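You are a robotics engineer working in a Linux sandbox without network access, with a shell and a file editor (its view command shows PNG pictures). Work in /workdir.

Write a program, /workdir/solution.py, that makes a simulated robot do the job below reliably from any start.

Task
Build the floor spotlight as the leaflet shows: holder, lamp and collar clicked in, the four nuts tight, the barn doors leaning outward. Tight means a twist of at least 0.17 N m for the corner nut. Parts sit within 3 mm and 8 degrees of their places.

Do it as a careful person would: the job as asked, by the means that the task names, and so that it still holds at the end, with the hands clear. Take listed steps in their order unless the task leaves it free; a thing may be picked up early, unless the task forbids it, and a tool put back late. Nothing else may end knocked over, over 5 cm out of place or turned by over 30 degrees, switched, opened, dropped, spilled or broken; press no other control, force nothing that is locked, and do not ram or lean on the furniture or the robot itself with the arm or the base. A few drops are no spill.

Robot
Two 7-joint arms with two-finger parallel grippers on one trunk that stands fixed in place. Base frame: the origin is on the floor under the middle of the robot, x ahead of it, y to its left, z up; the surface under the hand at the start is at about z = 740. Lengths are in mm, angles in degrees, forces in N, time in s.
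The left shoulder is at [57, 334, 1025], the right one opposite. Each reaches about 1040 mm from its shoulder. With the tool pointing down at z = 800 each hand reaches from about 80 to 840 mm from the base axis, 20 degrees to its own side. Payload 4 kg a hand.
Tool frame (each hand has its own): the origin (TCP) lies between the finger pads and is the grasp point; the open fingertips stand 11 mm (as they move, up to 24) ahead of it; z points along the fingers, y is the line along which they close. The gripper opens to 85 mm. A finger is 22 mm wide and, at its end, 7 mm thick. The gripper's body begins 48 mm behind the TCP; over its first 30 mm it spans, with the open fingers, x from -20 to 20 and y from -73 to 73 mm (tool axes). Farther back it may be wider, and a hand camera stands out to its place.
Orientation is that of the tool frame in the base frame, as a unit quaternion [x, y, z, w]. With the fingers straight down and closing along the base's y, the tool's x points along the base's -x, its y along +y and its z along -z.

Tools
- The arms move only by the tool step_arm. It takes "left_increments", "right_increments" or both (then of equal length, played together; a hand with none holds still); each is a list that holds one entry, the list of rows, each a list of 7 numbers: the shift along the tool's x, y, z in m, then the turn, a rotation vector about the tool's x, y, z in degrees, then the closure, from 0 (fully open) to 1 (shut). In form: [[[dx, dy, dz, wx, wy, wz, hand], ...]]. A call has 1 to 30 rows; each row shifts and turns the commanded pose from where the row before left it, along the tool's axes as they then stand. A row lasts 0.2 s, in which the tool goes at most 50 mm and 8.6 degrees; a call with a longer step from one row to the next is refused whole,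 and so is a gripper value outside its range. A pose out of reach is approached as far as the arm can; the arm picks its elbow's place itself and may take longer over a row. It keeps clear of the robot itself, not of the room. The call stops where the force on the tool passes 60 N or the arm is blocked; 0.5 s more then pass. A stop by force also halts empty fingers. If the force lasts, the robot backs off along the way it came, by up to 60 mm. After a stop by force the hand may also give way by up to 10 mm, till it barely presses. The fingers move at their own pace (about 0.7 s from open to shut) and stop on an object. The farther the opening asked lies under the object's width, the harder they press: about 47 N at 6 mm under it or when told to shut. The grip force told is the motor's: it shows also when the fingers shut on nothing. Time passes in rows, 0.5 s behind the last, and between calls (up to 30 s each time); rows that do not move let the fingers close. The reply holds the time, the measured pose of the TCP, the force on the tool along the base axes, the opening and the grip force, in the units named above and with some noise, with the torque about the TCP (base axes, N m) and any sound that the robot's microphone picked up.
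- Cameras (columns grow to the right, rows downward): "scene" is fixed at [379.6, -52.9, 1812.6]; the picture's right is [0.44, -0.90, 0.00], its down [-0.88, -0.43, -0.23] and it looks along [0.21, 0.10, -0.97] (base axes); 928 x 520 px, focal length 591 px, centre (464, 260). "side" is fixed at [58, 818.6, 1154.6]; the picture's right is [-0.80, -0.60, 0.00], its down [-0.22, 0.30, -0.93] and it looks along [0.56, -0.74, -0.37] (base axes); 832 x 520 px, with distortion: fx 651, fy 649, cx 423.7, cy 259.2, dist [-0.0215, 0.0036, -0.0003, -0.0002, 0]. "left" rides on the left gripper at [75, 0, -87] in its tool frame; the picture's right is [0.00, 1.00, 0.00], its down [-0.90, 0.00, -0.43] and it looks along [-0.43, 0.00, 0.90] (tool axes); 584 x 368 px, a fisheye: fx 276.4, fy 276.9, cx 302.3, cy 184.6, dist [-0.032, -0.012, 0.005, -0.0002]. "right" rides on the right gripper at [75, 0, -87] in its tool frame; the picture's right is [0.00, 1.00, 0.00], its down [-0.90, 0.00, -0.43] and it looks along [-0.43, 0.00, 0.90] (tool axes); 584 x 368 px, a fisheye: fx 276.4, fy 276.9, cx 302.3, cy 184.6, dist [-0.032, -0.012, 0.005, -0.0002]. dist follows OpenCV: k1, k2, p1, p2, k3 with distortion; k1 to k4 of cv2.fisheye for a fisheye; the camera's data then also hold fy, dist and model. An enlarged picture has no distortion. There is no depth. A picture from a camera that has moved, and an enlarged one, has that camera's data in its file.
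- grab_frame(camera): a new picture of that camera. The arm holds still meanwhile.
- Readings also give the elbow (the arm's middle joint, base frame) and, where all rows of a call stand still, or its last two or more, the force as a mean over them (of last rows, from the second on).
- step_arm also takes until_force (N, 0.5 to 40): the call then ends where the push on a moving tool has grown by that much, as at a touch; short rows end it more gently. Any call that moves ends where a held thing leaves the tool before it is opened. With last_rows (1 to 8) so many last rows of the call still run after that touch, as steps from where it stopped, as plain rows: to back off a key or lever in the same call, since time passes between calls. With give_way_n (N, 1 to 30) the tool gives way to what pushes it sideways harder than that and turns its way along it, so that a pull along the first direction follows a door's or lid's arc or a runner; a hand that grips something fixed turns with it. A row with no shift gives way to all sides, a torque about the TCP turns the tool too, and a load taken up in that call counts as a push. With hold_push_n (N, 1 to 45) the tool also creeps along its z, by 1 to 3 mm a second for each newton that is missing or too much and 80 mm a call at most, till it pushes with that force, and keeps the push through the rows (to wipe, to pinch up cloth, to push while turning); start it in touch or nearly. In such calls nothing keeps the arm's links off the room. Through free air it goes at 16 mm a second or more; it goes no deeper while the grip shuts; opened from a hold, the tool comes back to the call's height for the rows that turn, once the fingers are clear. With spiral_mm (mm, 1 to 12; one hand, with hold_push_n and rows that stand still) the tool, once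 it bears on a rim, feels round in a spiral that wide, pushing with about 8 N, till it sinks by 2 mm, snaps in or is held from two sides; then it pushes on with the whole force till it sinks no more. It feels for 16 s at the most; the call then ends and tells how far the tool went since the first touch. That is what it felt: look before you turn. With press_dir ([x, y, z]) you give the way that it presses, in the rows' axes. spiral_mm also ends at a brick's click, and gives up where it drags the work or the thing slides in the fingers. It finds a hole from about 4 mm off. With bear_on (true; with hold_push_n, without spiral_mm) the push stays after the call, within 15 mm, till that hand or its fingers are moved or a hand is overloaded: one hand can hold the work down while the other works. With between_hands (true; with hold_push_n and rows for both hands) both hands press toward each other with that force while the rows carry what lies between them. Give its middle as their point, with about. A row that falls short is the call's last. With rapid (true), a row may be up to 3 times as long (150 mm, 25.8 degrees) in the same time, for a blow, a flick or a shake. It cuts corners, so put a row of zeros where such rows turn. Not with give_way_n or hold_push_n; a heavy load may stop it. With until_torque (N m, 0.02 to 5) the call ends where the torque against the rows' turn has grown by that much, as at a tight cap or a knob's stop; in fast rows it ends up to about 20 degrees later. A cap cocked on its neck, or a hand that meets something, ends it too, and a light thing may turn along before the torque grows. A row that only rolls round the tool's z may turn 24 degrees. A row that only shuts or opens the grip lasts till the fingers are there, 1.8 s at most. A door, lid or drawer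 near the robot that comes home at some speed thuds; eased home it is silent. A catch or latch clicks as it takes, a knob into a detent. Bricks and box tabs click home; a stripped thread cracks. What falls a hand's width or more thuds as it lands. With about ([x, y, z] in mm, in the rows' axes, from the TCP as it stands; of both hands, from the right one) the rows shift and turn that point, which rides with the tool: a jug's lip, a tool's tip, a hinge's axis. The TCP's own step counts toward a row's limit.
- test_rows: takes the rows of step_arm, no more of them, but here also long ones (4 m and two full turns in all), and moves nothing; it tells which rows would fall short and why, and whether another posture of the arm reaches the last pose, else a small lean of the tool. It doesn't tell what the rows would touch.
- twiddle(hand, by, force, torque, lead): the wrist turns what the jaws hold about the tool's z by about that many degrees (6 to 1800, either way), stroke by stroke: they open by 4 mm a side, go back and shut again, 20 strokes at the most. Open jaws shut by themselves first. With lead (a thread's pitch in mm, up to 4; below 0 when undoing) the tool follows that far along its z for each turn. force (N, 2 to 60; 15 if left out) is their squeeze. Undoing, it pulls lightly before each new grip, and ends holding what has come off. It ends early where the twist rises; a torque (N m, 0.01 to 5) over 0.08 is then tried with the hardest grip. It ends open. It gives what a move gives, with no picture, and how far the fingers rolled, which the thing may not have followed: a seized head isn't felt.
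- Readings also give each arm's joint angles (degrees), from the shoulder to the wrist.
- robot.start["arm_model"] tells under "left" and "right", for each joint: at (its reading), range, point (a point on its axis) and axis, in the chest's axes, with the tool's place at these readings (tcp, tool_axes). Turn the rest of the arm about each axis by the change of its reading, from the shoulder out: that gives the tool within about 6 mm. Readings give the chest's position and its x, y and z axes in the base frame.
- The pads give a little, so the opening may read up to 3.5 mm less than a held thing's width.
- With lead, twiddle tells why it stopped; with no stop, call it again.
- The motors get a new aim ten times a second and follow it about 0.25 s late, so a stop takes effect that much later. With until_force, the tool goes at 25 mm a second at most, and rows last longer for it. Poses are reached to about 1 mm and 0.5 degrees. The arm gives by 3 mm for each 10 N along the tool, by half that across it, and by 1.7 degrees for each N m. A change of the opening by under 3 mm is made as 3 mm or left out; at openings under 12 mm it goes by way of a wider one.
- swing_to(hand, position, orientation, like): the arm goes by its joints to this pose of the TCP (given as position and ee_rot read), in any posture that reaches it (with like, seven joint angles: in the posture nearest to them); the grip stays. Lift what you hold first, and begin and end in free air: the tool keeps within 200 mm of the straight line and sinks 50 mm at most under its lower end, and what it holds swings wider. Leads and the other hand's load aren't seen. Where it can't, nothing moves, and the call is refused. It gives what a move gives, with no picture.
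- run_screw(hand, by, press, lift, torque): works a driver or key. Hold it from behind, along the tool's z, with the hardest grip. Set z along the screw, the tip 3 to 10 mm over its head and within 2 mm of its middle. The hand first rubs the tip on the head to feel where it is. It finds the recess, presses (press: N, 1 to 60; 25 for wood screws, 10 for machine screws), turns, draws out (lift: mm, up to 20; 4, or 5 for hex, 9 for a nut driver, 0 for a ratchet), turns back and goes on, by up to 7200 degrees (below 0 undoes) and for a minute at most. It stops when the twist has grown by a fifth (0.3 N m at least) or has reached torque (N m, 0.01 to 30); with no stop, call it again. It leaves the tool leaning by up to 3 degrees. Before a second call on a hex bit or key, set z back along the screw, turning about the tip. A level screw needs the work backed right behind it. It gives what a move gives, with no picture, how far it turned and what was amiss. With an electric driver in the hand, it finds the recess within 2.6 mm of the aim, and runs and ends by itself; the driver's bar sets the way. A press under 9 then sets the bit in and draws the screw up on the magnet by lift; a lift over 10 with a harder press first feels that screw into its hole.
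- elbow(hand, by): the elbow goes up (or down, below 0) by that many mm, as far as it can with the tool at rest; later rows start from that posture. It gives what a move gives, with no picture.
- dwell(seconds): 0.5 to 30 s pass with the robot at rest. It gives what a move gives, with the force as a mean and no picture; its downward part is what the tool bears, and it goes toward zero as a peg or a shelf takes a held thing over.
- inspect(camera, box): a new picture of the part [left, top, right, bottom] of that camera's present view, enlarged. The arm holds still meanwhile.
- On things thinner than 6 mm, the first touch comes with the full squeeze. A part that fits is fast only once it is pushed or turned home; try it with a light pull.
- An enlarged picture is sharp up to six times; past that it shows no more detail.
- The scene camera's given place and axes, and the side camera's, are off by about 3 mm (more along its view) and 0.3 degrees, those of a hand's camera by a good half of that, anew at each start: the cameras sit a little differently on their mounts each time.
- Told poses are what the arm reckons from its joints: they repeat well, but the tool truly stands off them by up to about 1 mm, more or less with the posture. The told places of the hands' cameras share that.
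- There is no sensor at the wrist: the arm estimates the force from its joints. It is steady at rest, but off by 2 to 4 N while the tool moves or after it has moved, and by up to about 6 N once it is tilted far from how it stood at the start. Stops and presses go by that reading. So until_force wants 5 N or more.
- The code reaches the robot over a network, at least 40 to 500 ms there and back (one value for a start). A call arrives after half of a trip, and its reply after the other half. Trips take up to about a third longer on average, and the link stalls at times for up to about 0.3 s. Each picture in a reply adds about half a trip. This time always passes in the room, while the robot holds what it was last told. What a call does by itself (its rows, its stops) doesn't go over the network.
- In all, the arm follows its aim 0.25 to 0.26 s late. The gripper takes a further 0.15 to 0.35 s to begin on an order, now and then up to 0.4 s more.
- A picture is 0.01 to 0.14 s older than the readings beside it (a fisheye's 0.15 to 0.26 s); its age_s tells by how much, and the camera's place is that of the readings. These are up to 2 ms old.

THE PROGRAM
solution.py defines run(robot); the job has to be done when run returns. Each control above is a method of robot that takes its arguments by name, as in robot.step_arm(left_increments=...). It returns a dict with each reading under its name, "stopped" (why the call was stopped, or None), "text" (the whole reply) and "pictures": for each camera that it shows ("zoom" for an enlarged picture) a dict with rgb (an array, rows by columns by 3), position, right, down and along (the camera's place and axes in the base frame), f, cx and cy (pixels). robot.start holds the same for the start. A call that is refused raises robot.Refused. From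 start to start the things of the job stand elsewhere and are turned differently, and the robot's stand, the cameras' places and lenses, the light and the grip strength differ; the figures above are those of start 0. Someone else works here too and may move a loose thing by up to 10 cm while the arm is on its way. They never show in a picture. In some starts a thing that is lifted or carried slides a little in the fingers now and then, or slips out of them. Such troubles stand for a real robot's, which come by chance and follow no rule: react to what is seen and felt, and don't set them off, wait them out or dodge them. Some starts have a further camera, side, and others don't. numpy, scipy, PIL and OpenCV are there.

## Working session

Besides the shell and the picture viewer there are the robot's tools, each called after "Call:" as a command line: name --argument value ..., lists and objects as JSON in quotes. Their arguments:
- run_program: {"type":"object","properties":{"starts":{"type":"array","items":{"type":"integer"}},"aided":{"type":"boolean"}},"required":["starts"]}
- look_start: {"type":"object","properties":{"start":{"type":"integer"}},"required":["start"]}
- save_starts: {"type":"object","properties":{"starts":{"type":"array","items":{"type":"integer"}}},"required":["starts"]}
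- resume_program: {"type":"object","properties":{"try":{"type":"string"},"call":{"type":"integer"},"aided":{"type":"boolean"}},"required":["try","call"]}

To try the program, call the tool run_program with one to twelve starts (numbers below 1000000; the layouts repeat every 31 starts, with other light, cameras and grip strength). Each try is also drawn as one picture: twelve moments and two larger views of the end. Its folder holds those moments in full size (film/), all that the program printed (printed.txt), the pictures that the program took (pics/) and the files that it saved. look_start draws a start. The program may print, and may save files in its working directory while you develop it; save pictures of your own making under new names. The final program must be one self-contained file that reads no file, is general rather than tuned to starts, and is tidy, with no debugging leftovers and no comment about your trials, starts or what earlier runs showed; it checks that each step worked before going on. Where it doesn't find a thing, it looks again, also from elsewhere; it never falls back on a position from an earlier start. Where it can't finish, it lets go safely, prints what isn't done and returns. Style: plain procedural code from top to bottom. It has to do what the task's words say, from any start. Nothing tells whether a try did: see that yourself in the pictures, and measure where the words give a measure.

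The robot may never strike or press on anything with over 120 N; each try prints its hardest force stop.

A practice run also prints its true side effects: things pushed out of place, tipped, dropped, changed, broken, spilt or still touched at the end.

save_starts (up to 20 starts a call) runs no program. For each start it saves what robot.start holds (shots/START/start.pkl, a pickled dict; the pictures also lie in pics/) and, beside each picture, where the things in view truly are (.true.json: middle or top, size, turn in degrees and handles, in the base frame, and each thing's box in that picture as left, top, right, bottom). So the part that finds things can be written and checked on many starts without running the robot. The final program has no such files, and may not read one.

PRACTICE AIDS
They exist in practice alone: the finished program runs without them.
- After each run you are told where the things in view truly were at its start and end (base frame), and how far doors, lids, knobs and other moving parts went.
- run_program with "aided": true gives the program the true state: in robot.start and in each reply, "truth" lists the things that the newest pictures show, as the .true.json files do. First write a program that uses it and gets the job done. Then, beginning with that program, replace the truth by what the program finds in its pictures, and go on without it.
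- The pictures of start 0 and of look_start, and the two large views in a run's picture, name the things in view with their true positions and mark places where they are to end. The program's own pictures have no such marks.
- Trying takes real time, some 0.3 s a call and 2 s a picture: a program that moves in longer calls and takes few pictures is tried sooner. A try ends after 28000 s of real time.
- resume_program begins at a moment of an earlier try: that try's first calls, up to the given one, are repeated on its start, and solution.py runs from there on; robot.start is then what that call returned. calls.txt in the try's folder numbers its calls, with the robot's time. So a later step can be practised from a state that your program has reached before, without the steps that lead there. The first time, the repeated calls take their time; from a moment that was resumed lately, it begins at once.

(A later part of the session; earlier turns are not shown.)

```bash
cd /workdir && ls && wc -l dev/*.py && ls runs | tail -20
```

```text
dev
pics
runs
shots
solution.py
start0
tmp
     9 dev/dbg.py
    25 dev/e1.py
    46 dev/e2.py
    66 dev/e3.py
    34 dev/e4.py
    16 dev/e5.py
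    23 dev/e6.py
   109 dev/harness.py
    24 dev/kin_test.py
    80 dev/lib0.py
    47 dev/meas.py
    12 dev/mont.py
   198 dev/old_p1_arm.py
   222 dev/p1_arm.py
   188 dev/p2_mesh.py
   157 dev/p3_parts.py
   315 dev/p4_find.py
   406 dev/p5_plan.py
   126 dev/p6_see.py
   173 dev/p7_move.py
   296 dev/p8_job.py
   418 dev/p9_seat.py
  2990 total
035_start71
035_start72
035_start78
035_start81
035_start82
035_start84
035_start85
035_start86
036_start128
036_start130
036_start133
036_start135
036_start136
036_start139
036_start149
036_start150
036_start152
036_start153
036_start154
036_start171
```

```bash
cd /workdir && cat dev/p1_arm.py dev/p7_move.py
```

```text
import cv2
import numpy as np
from scipy import ndimage
from scipy.spatial import cKDTree
from scipy.spatial.transform import Rotation

TABLE = 740.0
HANDS = ("left", "right")
SIDE = {"left": 1, "right": -1}
UPPER_ARM, FOREARM, WRIST_TO_TCP = 420.8, 314.4, 309.5
X, Y, Z = np.eye(3)
CROSS = {"Y": np.cross(np.eye(3), Y), "Z": np.cross(np.eye(3), Z)}

state = {}


# ---------------------------------------------------------------- frames (4 x 4, mm and degrees)

def shift(x=0.0, y=0.0, z=0.0):
    frame = np.eye(4)
    frame[:3, 3] = x, y, z
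    return frame


def turn(vector):
    frame = np.eye(4)
    frame[:3, :3] = cv2.Rodrigues(np.radians(np.asarray(vector, float)))[0]
    return frame


def turn_x(angle):
    return turn(X * angle)


def turn_y(angle):
    return turn(Y * angle)


def turn_z(angle):
    return turn(Z * angle)


def inv(frame):
    return np.linalg.inv(frame)


def carry(frame, points):
    return np.asarray(points, float) @ frame[:3, :3].T + frame[:3, 3]


def norm(vector):
    return np.linalg.norm(vector, axis=-1)


def unit(vector):
    return vector / np.maximum(norm(vector), 1e-9)[..., None]


def turn_vector(frame):
    return Rotation.from_matrix(frame[:3, :3]).as_rotvec(degrees=True)


def angle_between(a, b):
    return float(np.degrees(np.arctan2(norm(np.cross(a, b)), np.dot(a, b))))


def turn_onto(a, b):
    """The shortest turn that takes direction a to direction b."""
    return turn(unit(np.cross(a, b)) * angle_between(a, b))


def placed(frame, position):
    frame = frame.copy()
    frame[:3, 3] = position
    return frame


def heading(vector):
    return float(np.degrees(np.arctan2(vector[1], vector[0])))


def wrap(angle):
    return (angle + 180) % 360 - 180


DOWN = turn_y(180)


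# ---------------------------------------------------------------- the arms

def call(control, **arguments):
    reply = getattr(state["robot"], control)(**arguments)
    state["readings"].update(reply)
    heard = " ".join(row for row in reply["text"].split("\n") if row.startswith("heard"))
    state["clicks"] += heard.count("snap") - heard.count("pop")
    return reply


def reading(hand, name):
    return np.array(state["readings"][hand + "_" + name], float)


def tool(hand):
    frame = shift(*reading(hand, "position"))
    frame[:3, :3] = Rotation.from_quat(reading(hand, "ee_rot")).as_matrix()
    return frame


def joints_for(hand, poses):
    """Swing and lift of the shoulder, bend of the elbow, and roll, pitch and spin of the wrist,
    with the elbow straight up. A wrist out of reach gives a bend of 0. The pitch is below 0 only where the roll would be too great."""
    wrist = poses[..., :3, 3] - WRIST_TO_TCP * poses[..., :3, 2] - state["shoulder"][hand]
    length = norm(wrist)
    swing = np.arctan2(wrist[..., 1], wrist[..., 0])
    bend = np.arccos(np.clip((length ** 2 - UPPER_ARM ** 2 - FOREARM ** 2) / (2 * UPPER_ARM * FOREARM), -1, 1))
    lift = np.arccos(wrist[..., 2] / length) - np.arctan2(FOREARM * np.sin(bend), UPPER_ARM + FOREARM * np.cos(bend))
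    local = np.swapaxes(links("ZY", swing, lift + bend), -1, -2) @ poses[..., :3, :3]
    roll = np.arctan2(local[..., 1, 2], local[..., 0, 2])
    roll = roll - np.pi * np.sign(roll) * (np.abs(roll) > np.radians(125))
    pitch = np.arctan2(local[..., 0, 2] * np.cos(roll) + local[..., 1, 2] * np.sin(roll), local[..., 2, 2])
    rest = np.swapaxes(links("ZY", roll, pitch), -1, -2) @ local
    return np.degrees(np.stack([swing, lift, bend, roll, pitch, np.arctan2(-rest[..., 1, 0], -rest[..., 0, 0])], -1))


def links(axes, *angles):
    """The rotation of a chain of joints about the named axes."""
    rotation = np.eye(3)
    for axis, angle in zip(axes, angles):
        cross, angle = CROSS[axis], np.asarray(angle)[..., None, None]
        rotation = rotation @ (np.eye(3) + np.sin(angle) * cross + (1 - np.cos(angle)) * (cross @ cross))
    return rotation


def pose_for(hand, joints):
    swing, lift, bend, roll, pitch, spin = np.radians(joints)
    upper, fore, pose = links("ZY", swing, lift), links("ZY", swing, lift + bend), np.eye(4)
    pose[:3, :3] = fore @ links("ZYZ", roll, pitch, spin + np.pi)
    return placed(pose, state["shoulder"][hand] + UPPER_ARM * upper[:, 2] + FOREARM * fore[:, 2] + WRIST_TO_TCP * pose[:3, 2])


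def strain(hand, poses):
    """How awkward the poses are for the arm: 0 when easy, infinite when out of reach."""
    swing, lift, bend, roll, pitch, spin = np.moveaxis(joints_for(hand, poses), -1, 0)
    margins = np.stack([(swing * SIDE[hand] + 70) / 20, (lift - 3) / 15, (bend - 12) / 20, (138 - bend) / 22, (150 - np.abs(roll)) / 60,
                        np.maximum(pitch / 25, 0.01), (113 - np.abs(pitch)) / 15, (166 - np.abs(spin)) / 75])
    return np.where((margins > 0).all(0), (np.clip(1 - margins, 0, None) ** 2).sum(0) + np.maximum(np.abs(spin) - 135, 0) / 10, np.inf)


def between(start, end, count):
    """Poses along the straight way from start to end, the start left out."""
    vector = turn_vector(inv(start) @ end)
    return [placed(start @ turn(vector * part), start[:3, 3] * (1 - part) + end[:3, 3] * part)
            for part in np.arange(1, count + 1) / count]


def rows_between(start, end, stride=46.0):
    return max(norm(end[:3, 3] - start[:3, 3]) / stride, norm(turn_vector(inv(start) @ end)) / 8)


def straight(start, end, stride=46.0):
    return between(start, end, int(rows_between(start, end, stride)) + 1)


def rows_for(hand, path):
    steps = [inv(before) @ after for before, after in zip(path, path[1:])]
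    return {hand + "_increments": [[np.r_[step[:3, 3] / 1000, turn_vector(step), state["closure"][hand]].tolist() for step in steps]]}


def can_follow(hand, poses):
    """Whether the arm gets through the poses from the posture that it has."""
    return "every row is in reach" in call("test_rows", **rows_for(hand, [state["aim"][hand], *poses[::-1 - len(poses) // 30][::-1]]))["text"]


def follow(hand, poses, **options):
    """Plays the poses as rows, and keeps the pose that the arm aims at in step with its readings. Returns the last reply."""
    for first in range(0, len(poses), 26):
        path = [state["aim"][hand], *straight(state["aim"][hand], poses[first]), *poses[first + 1:first + 26]]
        reply = call("step_arm", **rows_for(hand, path), **options)
        miss, ended = norm(path[-1][:3, 3] - tool(hand)[:3, 3]), reply["stopped"] or "hold_push_n" in options
        state["aim"][hand] = tool(hand) if ended or miss > 1.8 else between(path[-1], tool(hand), 2)[0]
        if ended or miss > 15:
            break
    return reply


def line(hand, pose, stride=46.0, **options):
    return follow(hand, straight(state["aim"][hand], pose, stride), **options)


def set_grip(hand, width):
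    state["closure"][hand] = float(np.clip(1 - width / 85, 0, 1))
    follow(hand, [state["aim"][hand]])
    return float(reading(hand, "grip_width"))


def swing(hand, pose):
    like = np.insert(joints_for(hand, pose), 2, 0) * [-SIDE[hand], 1, 1, 1, SIDE[hand], 1, SIDE[hand]]
    reply = call("swing_to", hand=hand, position=pose[:3, 3].tolist(), like=like.tolist(),
                 orientation=Rotation.from_matrix(pose[:3, :3]).as_quat().tolist())
    state["aim"][hand] = tool(hand) if reply["stopped"] else pose


def elbow_for(hand, pose):
    return state["shoulder"][hand] + UPPER_ARM * links("ZY", *np.radians(joints_for(hand, pose)[:2]))[:, 2]


def raise_elbow(hand):
    """Brings the elbow back up, where the plans take it to be."""
    if reading(hand, "elbow")[2] < elbow_for(hand, tool(hand))[2] - 12:
        call("elbow", hand=hand, by=200)
        state["aim"][hand] = tool(hand)


def arc(hand, start, end):
    """Poses from start to end along which the joints turn evenly, the wrist unwinding from how it now stands."""
    first, last = joints_for(hand, start), joints_for(hand, end)
    actual = reading(hand, "joint angles")[4:] * (SIDE[hand], 1, SIDE[hand])
    first[3:] = actual + min((wrap(wrist - actual) for wrist in (first[3:], first[3:] * (1, -1, 1) + (180, 0, 180))), key=norm)
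    fine = [pose_for(hand, joints) for joints in np.linspace(first, last, 25)]
    lengths = np.cumsum([0] + [rows_between(a, b) for a, b in zip(fine, fine[1:])])
    parts = np.interp(np.linspace(0, lengths[-1], int(lengths[-1]) + 2), lengths, np.linspace(0, 1, 25))
    return [pose_for(hand, first + (last - first) * part) for part in parts[1:-1]] + [end]


# ---------------------------------------------------------------- moving through free air

class Trouble(Exception):
    """An action did not go as planned."""


def held_by(hand):
    return state["hold"] if state["hold"] and state["hold"]["hand"] == hand else None


def arm_points(hand):
    """Points on a hand and its forearm."""
    forearm = np.linspace(carry(tool(hand), -WRIST_TO_TCP * Z), reading(hand, "elbow"), 8)
    return np.vstack([carry(tool(hand), hand_points(hand_boxes(0, 85), 4)), *(forearm + 55 * way for way in (X, Y, Z, -X, -Y, -Z))])


def raised(hand, pose, height):
    """The pose lifted to the height, and drawn toward the shoulder as far as the reach demands."""
    inward = unit((state["shoulder"][hand] - pose[:3, 3]) * (1, 1, 0))
    poses = np.array([shift(*(inward * pull + Z * max(0, height - pose[2, 3]))) @ pose for pull in range(0, 200, 15)])
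    reached = np.isfinite(strain(hand, poses))
    return poses[reached.argmax()] if reached.any() else None


def aloft(hand, pose):
    """The pose lifted well above all that stands on the table, or as high as the arm can."""
    return next((high for height in (1100, 1050, 1000) if (high := raised(hand, pose, height)) is not None), pose)


def hazard(hand, path, points):
    """By how much the hand and its load lack room along the path. They may have less near its ends."""
    width, hold = float(reading(hand, "grip_width")), held_by(hand)
    boxes = hand_boxes(width, width)
    if hold:
        load = carry(inv(hold["grip"]["frame"]), SHAPES[hold["thing"]["kind"]]["points"])
        load = np.vstack([load, load * (1, -1, 1)])
        boxes = np.vstack([boxes, np.float32([(load.min(0), load.max(0))])])
    corners, tall = hand_points(boxes, 2), points[points[:, 2] > TABLE + 60]
    path = path[:1] + [pose for a, b in zip(path, path[1:]) for pose in straight(a, b, 24)]
    gaps = np.array([min(room(pose, boxes, points), carry(pose, corners)[:, 2].min() - TABLE - 25, arm_room(hand, pose, tall)) for pose in path])
    gone = np.cumsum([0] + [46 * rows_between(a, b) for a, b in zip(path, path[1:])])
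    wanted = np.minimum(20, np.minimum(gaps[0] - 1 + gone / 5, gaps[-1] - 1 + (gone[-1] - gone) / 5))
    return float((np.clip(wanted - gaps, 0, None) ** 2).sum())


def ways_between(hand, start, goal):
    """Ever higher ways from the start to the goal."""
    if rows_between(start, goal) < 4:
        yield straight(start, goal, 25)
    for height in range(int(min(start[2, 3], goal[2, 3])), 1150, 30):
        for back in (0, 80):
            first, last = (raised(hand, pose @ shift(z=-back), height) for pose in (start, goal))
            if first is not None and last is not None:
                yield straight(start, first, 30) + [first] + arc(hand, first, last) + [last] + straight(last, goal, 30)
    yield arc(hand, start, goal)


def way_to(hand, goal):
    """The lowest way to the goal that is clear of the things and of the other arm."""
    start, without = state["aim"][hand], [state["hold"]["thing"]] if held_by(hand) else []
    points = np.float32(np.vstack([obstacles(start[:3, 3], without), obstacles(goal[:3, 3], without), arm_points(other_than(hand))]))
    least, best = np.inf, None
    for path in ways_between(hand, start, goal):
        lack = hazard(hand, [start] + path, points)
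        if lack < least - 4:
            least, best = lack, path
        if least < 4:
            break
    return best


def go_along(hand, path):
    """Follows the path, if the arm can do so from the posture that it has. Tells whether it can."""
    if not can_follow(hand, path):
        return False
    if follow(hand, path)["stopped"]:
        raise Trouble("the arm was stopped on its way")
    return True


def travel(hand, goal):
    """Takes the hand to the goal. Where the arm needs another posture for that, it takes it high above the table."""
    if held_by(hand):
        state["hold"]["came from"] = tool(hand)[:3, 3]
    if not go_along(hand, way_to(hand, goal)):
        first, last = (aloft(hand, pose) for pose in (state["aim"][hand], goal))
        go_along(hand, way_to(hand, first)) or line(hand, first, 30)
        swing(hand, last)
        go_along(hand, way_to(hand, goal))
    if rows_between(tool(hand), goal, 15) > 1:
        raise Trouble("the arm does not get there")
    raise_elbow(hand)
    if rows_between(tool(hand), goal, 2) > 1:
        line(hand, goal)
    carry_along()


def carry_along():
    if state["hold"]:
        state["hold"]["thing"]["pose"] = tool(state["hold"]["hand"]) @ inv(state["hold"]["grip"]["frame"])


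def park(hand):
    """Takes the arm out of the scene camera's view and out of the other arm's way, its elbow up and its wrist bent down."""
    pose = shift(197, 706 * SIDE[hand], 960) @ turn_z(180 + 70 * SIDE[hand]) @ DOWN
    if rows_between(tool(hand), pose) > 1:
        travel(hand, pose)
        if reading(hand, "joint angles")[5] < 0:
            swing(hand, pose)
        call("elbow", hand=hand, by=200)
        state["aim"][hand] = tool(hand)


def viewpoint(hand, pose, back=100):
    """A pose from which the hand sees what it is to grip at the given one."""
    for distance in range(back, 20, -15):
        view = raised(hand, pose @ shift(z=-distance), TABLE + 95)
        if view is not None:
            return view
    return pose @ shift(z=-30)


def vantage(point, distance):
    """What it costs to see the point from above, the best hand for that, and three poses, not in one line, from which to look."""
    points, best = obstacles(point), (np.inf, None, None)
    for hand in HANDS:
        outward = shift(*point) @ turn_z(heading(point - state["shoulder"][hand]))
        for lean in range(-10, 61, 10):
            for third, extra in ((min(lean + 24, 65), max(0, lean - 41) / 10), (lean - 22, 0.5), (lean + 10, 2)):
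                for spin, nearness in ((180, 1), (135, 1), (225, 1), (180, 0.7), (180, 1.4)):
                    poses = np.array([outward @ turn_y(-pitch) @ turn_x(roll) @ turn_z(spin) @ DOWN @ shift(z=-distance / nearness)
                                      for pitch, roll in ((lean, -14), (third, 0), (lean, 14))])
                    cost = strain(hand, poses).max() + extra + abs(lean - 10) / 20 + abs(spin - 180) / 200 + 5 * abs(nearness - 1)
                    if cost < best[0] and all(room(pose, hand_boxes(0, 85), points) > 20 and arm_room(hand, pose, points) > 10
                                              and over_table(pose, {"width": 85}) > 15 for pose in poses):
                        best = cost, hand, poses
    return best


def witness_poses(hand, thing, drop):
    """Two poses from which the free hand sees the part in the other hand from different sides, leaving that room to go down by drop."""
    centre, blockers, arm = centre_of(thing), blockers_of(thing), arm_points(other_than(hand))
    points = np.float32(np.vstack([obstacles(centre, [thing]), arm, arm - Z * drop / 2, arm - Z * drop]))
    marks = carry(thing["pose"], SHAPES[thing["kind"]]["skin"][:24])
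    poses = np.array([shift(*centre) @ turn_z(yaw) @ turn_y(-lean) @ turn_z(spin) @ DOWN @ shift(z=-distance) for yaw in range(0, 360, 15)
                      for lean in (50, 65, 80) for spin in (180, 135, 225) for distance in (170, 240)])
    views = []
    for pose, cost in zip(poses, strain(hand, poses)):
        if cost < 1 and room(pose, hand_boxes(0, 85) * np.float32((1.15, 1.15, 1)), points) > 24 and arm_room(hand, pose, points) > 40:
            eye = (pose @ state["lenses"][hand]["mount"])[:3, 3]
            unseen = np.any([hidden(carry(inv(other), eye), carry(inv(other), marks), shape) for shape, other in blockers], 0).mean()
            cost += 4 * unseen + 8 * max(0, 0.45 - facing(thing, eye)) + norm(eye - centre) / 250 + SIDE[hand] * pose[1, 2] / 2
            views.append((cost, unit(eye - centre), pose))
    if not views:
        return []
    costs, rays, poses = map(np.array, zip(*views))
    joints = joints_for(hand, poses)
    pairs = costs[:, None] + costs + 1 / (norm(np.cross(rays[:, None], rays)) + 0.02) + norm(joints[:, None] - joints) / 120
    return [poses[index] for index in sorted(np.unravel_index(pairs.argmin(), pairs.shape), key=lambda index: -costs[index])]


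def press(hand, poses, force, **options):
    """Plays the poses while the hand presses straight down with that force."""
    return follow(hand, poses, hold_push_n=float(force), press_dir=(-tool(hand)[2, :3]).tolist(), **options)


def relieve(hand):
    """Raises the hand till it no longer presses down."""
    for _ in range(4):
        if reading(hand, "ft_force")[2] > 4:
            line(hand, shift(z=0.6 * reading(hand, "ft_force")[2]) @ state["aim"][hand])
```

```bash
cd /workdir && cat dev/p8_job.py
```

```text
# ---------------------------------------------------------------- knowing where things are

def loose(kind):
    return [thing for thing in of_kind(kind) if "seat" not in thing]


def forget(thing):
    state["haunts"].append((thing["kind"], thing["pose"]))
    state["things"] = [other for other in state["things"] if other is not thing]


def lose(thing):
    """Notes that the thing has to be sought, beginning where it was."""
    forget(thing)
    state["lost at"] = np.append(centre_of(thing)[:2], TABLE)
    raise Trouble("the %s is not where it was" % thing["kind"])


def survey():
    """Seeks what is missing in the scene camera's pictures."""
    for hand in HANDS:
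        park(hand)
    pictures, known = scene_tiles(), len(state["things"])
    read_table(pictures, plan_view(pictures, (-50, -750), (1100, 1150), 1.5))
    for thing in state["things"][known:]:
        thing.update(survey=state["readings"]["time"], unsure=known > 0 or thing.get("unsure") or thing["kind"] in ("leaf", "lamp", "mount"))
    return pictures


def study(point, half):
    """Seeks what is missing within half (mm) of the point, with a hand's camera and from three sides."""
    cost, hand, poses = vantage(point, 1.8 * half)
    if cost == np.inf:
        return
    park(other_than(hand))
    set_grip(hand, 85)
    pictures, views, known = [], [], len(state["things"])
    for pose in poses:
        travel(hand, pose)
        pictures.append(look(hand, point, half))
        views.append(plan_view(pictures[-1:], point[:2] - half, point[:2] + half, 1.0))
        views[-1]["image"][silhouette(*hand_solid(hand), views[-1])] = 0
    read_close_up(pictures, views)
    for thing in state["things"][known:]:
        thing["unsure"] = norm((centre_of(thing) - point)[:2]) > half - radius_of(SHAPES[thing["kind"]]) > 30


def make_sure(thing):
    """Finds a doubtful thing anew from nearby, or notes that it is none."""
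    count, place = len(of_kind(thing["kind"])), centre_of(thing)
    forget(thing)
    study(np.append(place[:2], TABLE + 10), 100)
    if len(of_kind(thing["kind"])) < count:
        state["refuted"].append((thing["kind"], thing["pose"][:3, 3]))
        lose(thing)


def seek(kind):
    """Looks for a loose part of that kind: from above, then all over the table from nearby."""
    survey()
    low, high = state["table"].min(0), state["table"].max(0)
    for y in np.arange(high[1] - 130, low[1], -200):
        for x in np.arange(low[0] + 130, high[0], 200):
            if not loose(kind) and inland([(x, y)])[0] > -30:
                study(np.array([x, y, TABLE]), 150)
    if not loose(kind):
        state["refuted"], state["troubles"] = [], state["troubles"] + 3
        raise Trouble("no %s is to be seen" % kind)


def find_chassis():
    """Finds the chassis, and its front by the label. What is built on it goes along."""
    if "chassis" in state:
        move(state["chassis"], shift(x=5000) @ state["chassis"]["pose"])
        state["things"] = [thing for thing in state["things"] if thing is not state["chassis"]]
    for _ in range(3):
        pictures = survey()
        for chassis in of_kind("chassis"):
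            chassis["pose"] = max((chassis["pose"] @ like for like in likes("chassis")),
                                  key=lambda pose: sum(lettering(picture, pose) for picture in pictures))
            if "chassis" in state:
                move(state["chassis"], chassis["pose"])
            else:
                state["things"].append({"kind": "studs", "pose": chassis["pose"], "seat": np.eye(4)})
            chassis["seat"], state["chassis"] = np.eye(4), chassis
            return
    raise Trouble("the chassis is not to be seen")


def enough(score):
    """Whether so many of a thing's edges show that it is there. Less will do each time a step has gone wrong."""
    return score > 0.38 * 0.9 ** min(state["troubles"], 6)


def settle(thing, pose):
    """Sets a thing to its pose as seen from nearby. The scene camera's error, thus known, is taken off what it saw with it."""
    survey_time, error = thing.pop("survey", None), pose[:3, 3] - thing["pose"][:3, 3]
    for other in state["things"]:
        if other.get("survey", -1) == survey_time and angle_between(pose[2, :3], thing["pose"][2, :3]) < 1:
            move(other, shift(*error[:2]) @ other["pose"])
    thing["pose"] = laid_flat(thing["kind"], pose)


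def play_of(thing):
    """How far off a thing's pose may be: little in height and tilt if it lies flat or stands upright."""
    flat = min(angle_between(thing["pose"][2, :3], lie[2, :3]) for lie in (*KINDS[thing["kind"]]["lies"], np.eye(4))) < 3
    if not KINDS[thing["kind"]]["loose"]:
        return 2, 2, 0.1, 0.1, 0.1, 3
    return (2, 2, 1, 0.3, 0.3, 3) if flat and thing["kind"] != "mount" else (2, 2, 2, 3, 3, 3)


def refine(hand, thing):
    """Looks at a thing and its neighbours from where the hand is, and corrects their poses."""
    half = radius_of(SHAPES[thing["kind"]]) + 45
    picture = look(hand, centre_of(thing), half)
    pose, score = locate(thing, [picture], 14, play_of(thing))
    if not enough(score):
        lose(thing)
    settle(thing, pose)
    for other in state["things"]:
        if "survey" in other and "seat" not in other and other["kind"] != "leaflet" \
                and norm(centre_of(other) - centre_of(thing)) < half + radius_of(SHAPES[other["kind"]]) / 2:
            pose, score = locate(other, [picture], 6, play_of(other), swivel=2)
            if score > 0.45:
                other["pose"] = pose
                del other["survey"]


def refine_assembly(hand):
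    """Looks at what is built from where the hand is, and corrects its pose: by the mount, once that hides the chassis."""
    picture, play = look(hand, carry(state["chassis"]["pose"], Z * 90), 105), (2, 2, 0.7, 0.15, 0.15, 2)
    for marker in [mount for mount in of_kind("mount") if "seat" in mount] + [state["chassis"]]:
        pose, score = locate(marker, [picture], 14, play, swivel=3)
        if score < 0.5:
            farther, better = locate(marker, [picture], 30, play, swivel=18)
            pose, score = (farther, better) if better > score + 0.08 else (pose, score)
        if enough(score):
            state["chassis"].pop("survey", None)
            return move(state["chassis"], pose @ inv(marker["pose"]) @ state["chassis"]["pose"])
    find_chassis()
    raise Trouble("the chassis is not where it was")


def seat_of(step):
    host = of_kind(step["host"])[0]
    return host["pose"] @ inv(host["seat"]) @ step["seat"]


# ---------------------------------------------------------------- taking and passing on

def slide_axes(hand):
    """The ways in which a part can slide in the fingers, and the axis about which it can turn there."""
    return tool(hand)[:3, (2, 0, 1)]


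def gripped(hand, grip):
    return max(0.9, grip["width"] - 5) < reading(hand, "grip_width") < grip["width"] + 3


def check_hold():
    """Makes sure that the part is still in the hand, and measures how it sits there."""
    hold = state["hold"]
    hand, thing, grip = hold["hand"], hold["thing"], hold["grip"]
    carry_along()
    if not gripped(hand, grip):
        raise Trouble("the %s has slipped" % thing["kind"])
    if facing(thing, (tool(hand) @ state["lenses"][hand]["mount"])[:3, 3]) < 0.25:
        return
    picture, firm = look(hand, centre_of(thing), radius_of(SHAPES[thing["kind"]]) + 12), grip["cost"] < 1.5
    play = (1, 1, 0.25, 0.7, 0.7, 3) if firm else (1.5, 1.5, 1, 4, 2, 4)
    sights = [locate(thing, [picture], 5, play, slide_axes(hand), 9)]
    for twist in () if sights[0][1] > (0.55 if firm else 0.65) else (0,) if firm else (0, 10, -10):
        thing["pose"] = tool(hand) @ turn_z(twist) @ inv(grip["frame"])
        pose, score = locate(thing, [picture], 15, np.maximum(play, (2, 2, 0, 0, 0, 5)), slide_axes(hand), 35)
        sights.append((pose, score - (0.15 if firm else 0.05)))
    thing["pose"], score = max(sights, key=lambda sight: sight[1])
    hold["grip"] = {**grip, "frame": inv(thing["pose"]) @ tool(hand)}
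    if not enough(score + 0.03):
        put_aside()
        raise Trouble("the %s sits badly in the hand" % thing["kind"])


def close_on(hand, thing, grip):
    """Goes in from a little way off and grips the thing. For a shallow grip the fingertips ride on the table."""
    goal = thing["pose"] @ grip["frame"]
    if over_table(goal, grip) < 1.2:
        goal = shift(z=-0.6 - over_table(goal, grip)) @ goal
    line(hand, goal, 5, until_force=8)
    if norm(tool(hand)[:3, 3] - goal[:3, 3]) < 3:
        set_grip(hand, 0)
        if gripped(hand, grip):
            frame = inv(thing["pose"]) @ tool(hand)
            frame = frame @ shift(y=carry(inv(frame), grip["frame"][:3, 3])[1])
            return {"hand": hand, "thing": thing, "grip": {**grip, "frame": frame}, "origin": thing["pose"], "came from": goal[:3, 3]}
    open_and_leave(hand, grip)
    thing.update(views=[], unsure=True)
    state["failed"].append(grip["frame"])
    raise Trouble("the %s could not be gripped" % thing["kind"])


def open_and_leave(hand, grip, back=35):
    set_grip(hand, opening_for(min(grip["width"], reading(hand, "grip_width") + 1)))
    line(hand, state["aim"][hand] @ shift(z=-back), 12)


def lift_for(thing):
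    """How far a part has to rise to be free of what holds it."""
    place = carry(inv(state["chassis"]["pose"]) @ thing["pose"], SHAPES[thing["kind"]]["points"])
    return max(40, 140 - place[:, 2].min()) if np.abs(place[:, :2].mean(0)).max() < 56 else 40


def pick_up(thing, way):
    hand, grip, thing["pose"] = way["hand"], way["grip"], way["pose"]
    set_grip(hand, opening_for(grip["width"]))
    travel(hand, thing["pose"] @ grip["frame"] @ shift(z=-30))
    picture = look(hand, centre_of(thing), radius_of(SHAPES[thing["kind"]]) + 15)
    pose, score = locate(thing, [picture], 3, (0.7, 0.7, 0.4, 0.4, 0.4, 1), swivel=0)
    if not enough(score + 0.05):
        lose(thing)
    thing["pose"], lift = laid_flat(thing["kind"], pose), lift_for(thing)
    state["haunts"].append((thing["kind"], thing["pose"]))
    line(hand, thing["pose"] @ grip["frame"] @ shift(z=-24))
    state["hold"] = close_on(hand, thing, grip)
    line(hand, shift(z=lift) @ state["aim"][hand], 10)
    check_hold()


def slide_clear(thing, plan):
    """Presses the fingertips on the thing and draws it along the table. It then has to be found anew."""
    hand, grip = plan["first"]["hand"], plan["first"]["grip"]
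    start = thing["pose"] @ grip["frame"]
    state["slid"].append(plan["slide"])
    set_grip(hand, grip["width"])
    travel(hand, shift(z=8) @ start @ shift(z=-25))
    line(hand, shift(z=8) @ start, 5, until_force=8)
    line(hand, shift(z=-16) @ state["aim"][hand], 4, until_force=5)
    thing.update(views=[], unsure=True)
    if tool(hand)[2, 3] < start[2, 3] + 4:
        here = state["aim"][hand]
        press(hand, [here] * 6 + straight(here, shift(*plan["slide"]) @ here, max(3, norm(plan["slide"]) / 19)), 9, until_force=18)
        thing["pose"] = shift(*(tool(hand) - start)[:2, 3]) @ thing["pose"]
    line(hand, shift(z=8) @ state["aim"][hand])
    line(hand, state["aim"][hand] @ shift(z=-35), 12)


def pass_over(plan):
    hold, grip = state["hold"], plan["taken"]
    giver, taker, thing = hold["hand"], other_than(hold["hand"]), hold["thing"]
    travel(giver, plan["meeting"] @ hold["grip"]["frame"])
    check_hold()
    set_grip(taker, 60)
    travel(taker, thing["pose"] @ grip["frame"] @ shift(z=-80))
    picture = look(taker, centre_of(thing), radius_of(SHAPES[thing["kind"]]) + 15)
    thing["pose"] = locate(thing, [picture], 5, (1.5, 1.5, 1.5, 1, 1, 3), slide_axes(giver))[0]
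    set_grip(taker, opening_for(grip["width"]))
    line(taker, thing["pose"] @ grip["frame"] @ shift(z=-28), 20)
    state["hold"] = {**close_on(taker, thing, grip), "origin": hold["origin"]}
    thing["handover"] = thing.get("handover", 0) + 1
    open_and_leave(giver, hold["grip"], 80)
    park(giver)
    check_hold()


def lower_and_let_go(goal):
    """Lowers the part in the hand till it bears on something, and leaves it there."""
    hold = state["hold"]
    line(hold["hand"], goal, 5, until_force=6)
    carry_along()
    hold["thing"].update(views=[], unsure=hold["thing"]["kind"] in ("leaf", "lamp"))
    state["hold"] = None
    open_and_leave(hold["hand"], hold["grip"])


def set_down(way):
    hold = state["hold"]
    hand, thing = hold["hand"], hold["thing"]
    travel(hand, shift(z=40) @ way["pose"] @ hold["grip"]["frame"])
    lower_and_let_go(shift(z=-2 * SHY) @ way["pose"] @ hold["grip"]["frame"])
    thing.update(pose=shift(z=-SHY) @ way["pose"], relay=thing.get("relay", 0) + 1)


def put_aside():
    """Sets the part in the hand down: where it was taken from, else on a free place."""
    hold = state["hold"]
    thing, kind = hold["thing"], hold["thing"]["kind"]
    spots = [spot for spot, _ in free_spots(kind, [thing])[:200:5]]
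    options = [[shift(*spot) @ resting(kind, turn_z(yaw) @ placed(lie, (0, 0, 0))) for lie in lies for yaw in range(0, 360, 30)]
               for lies in (KINDS[kind]["lies"], [thing["pose"]]) for spot in spots]
    for poses in [[hold["origin"]]] + options:
        for way in ways_to_hold(kind, shift(z=SHY) @ poses, [hold["grip"]], [thing], 40, [hold["hand"]]):
            set_down(way)
            thing["unsure"] = True
            return
    lower_and_let_go(shift(z=TABLE - tool(hold["hand"])[2, 3]) @ state["aim"][hold["hand"]])
```

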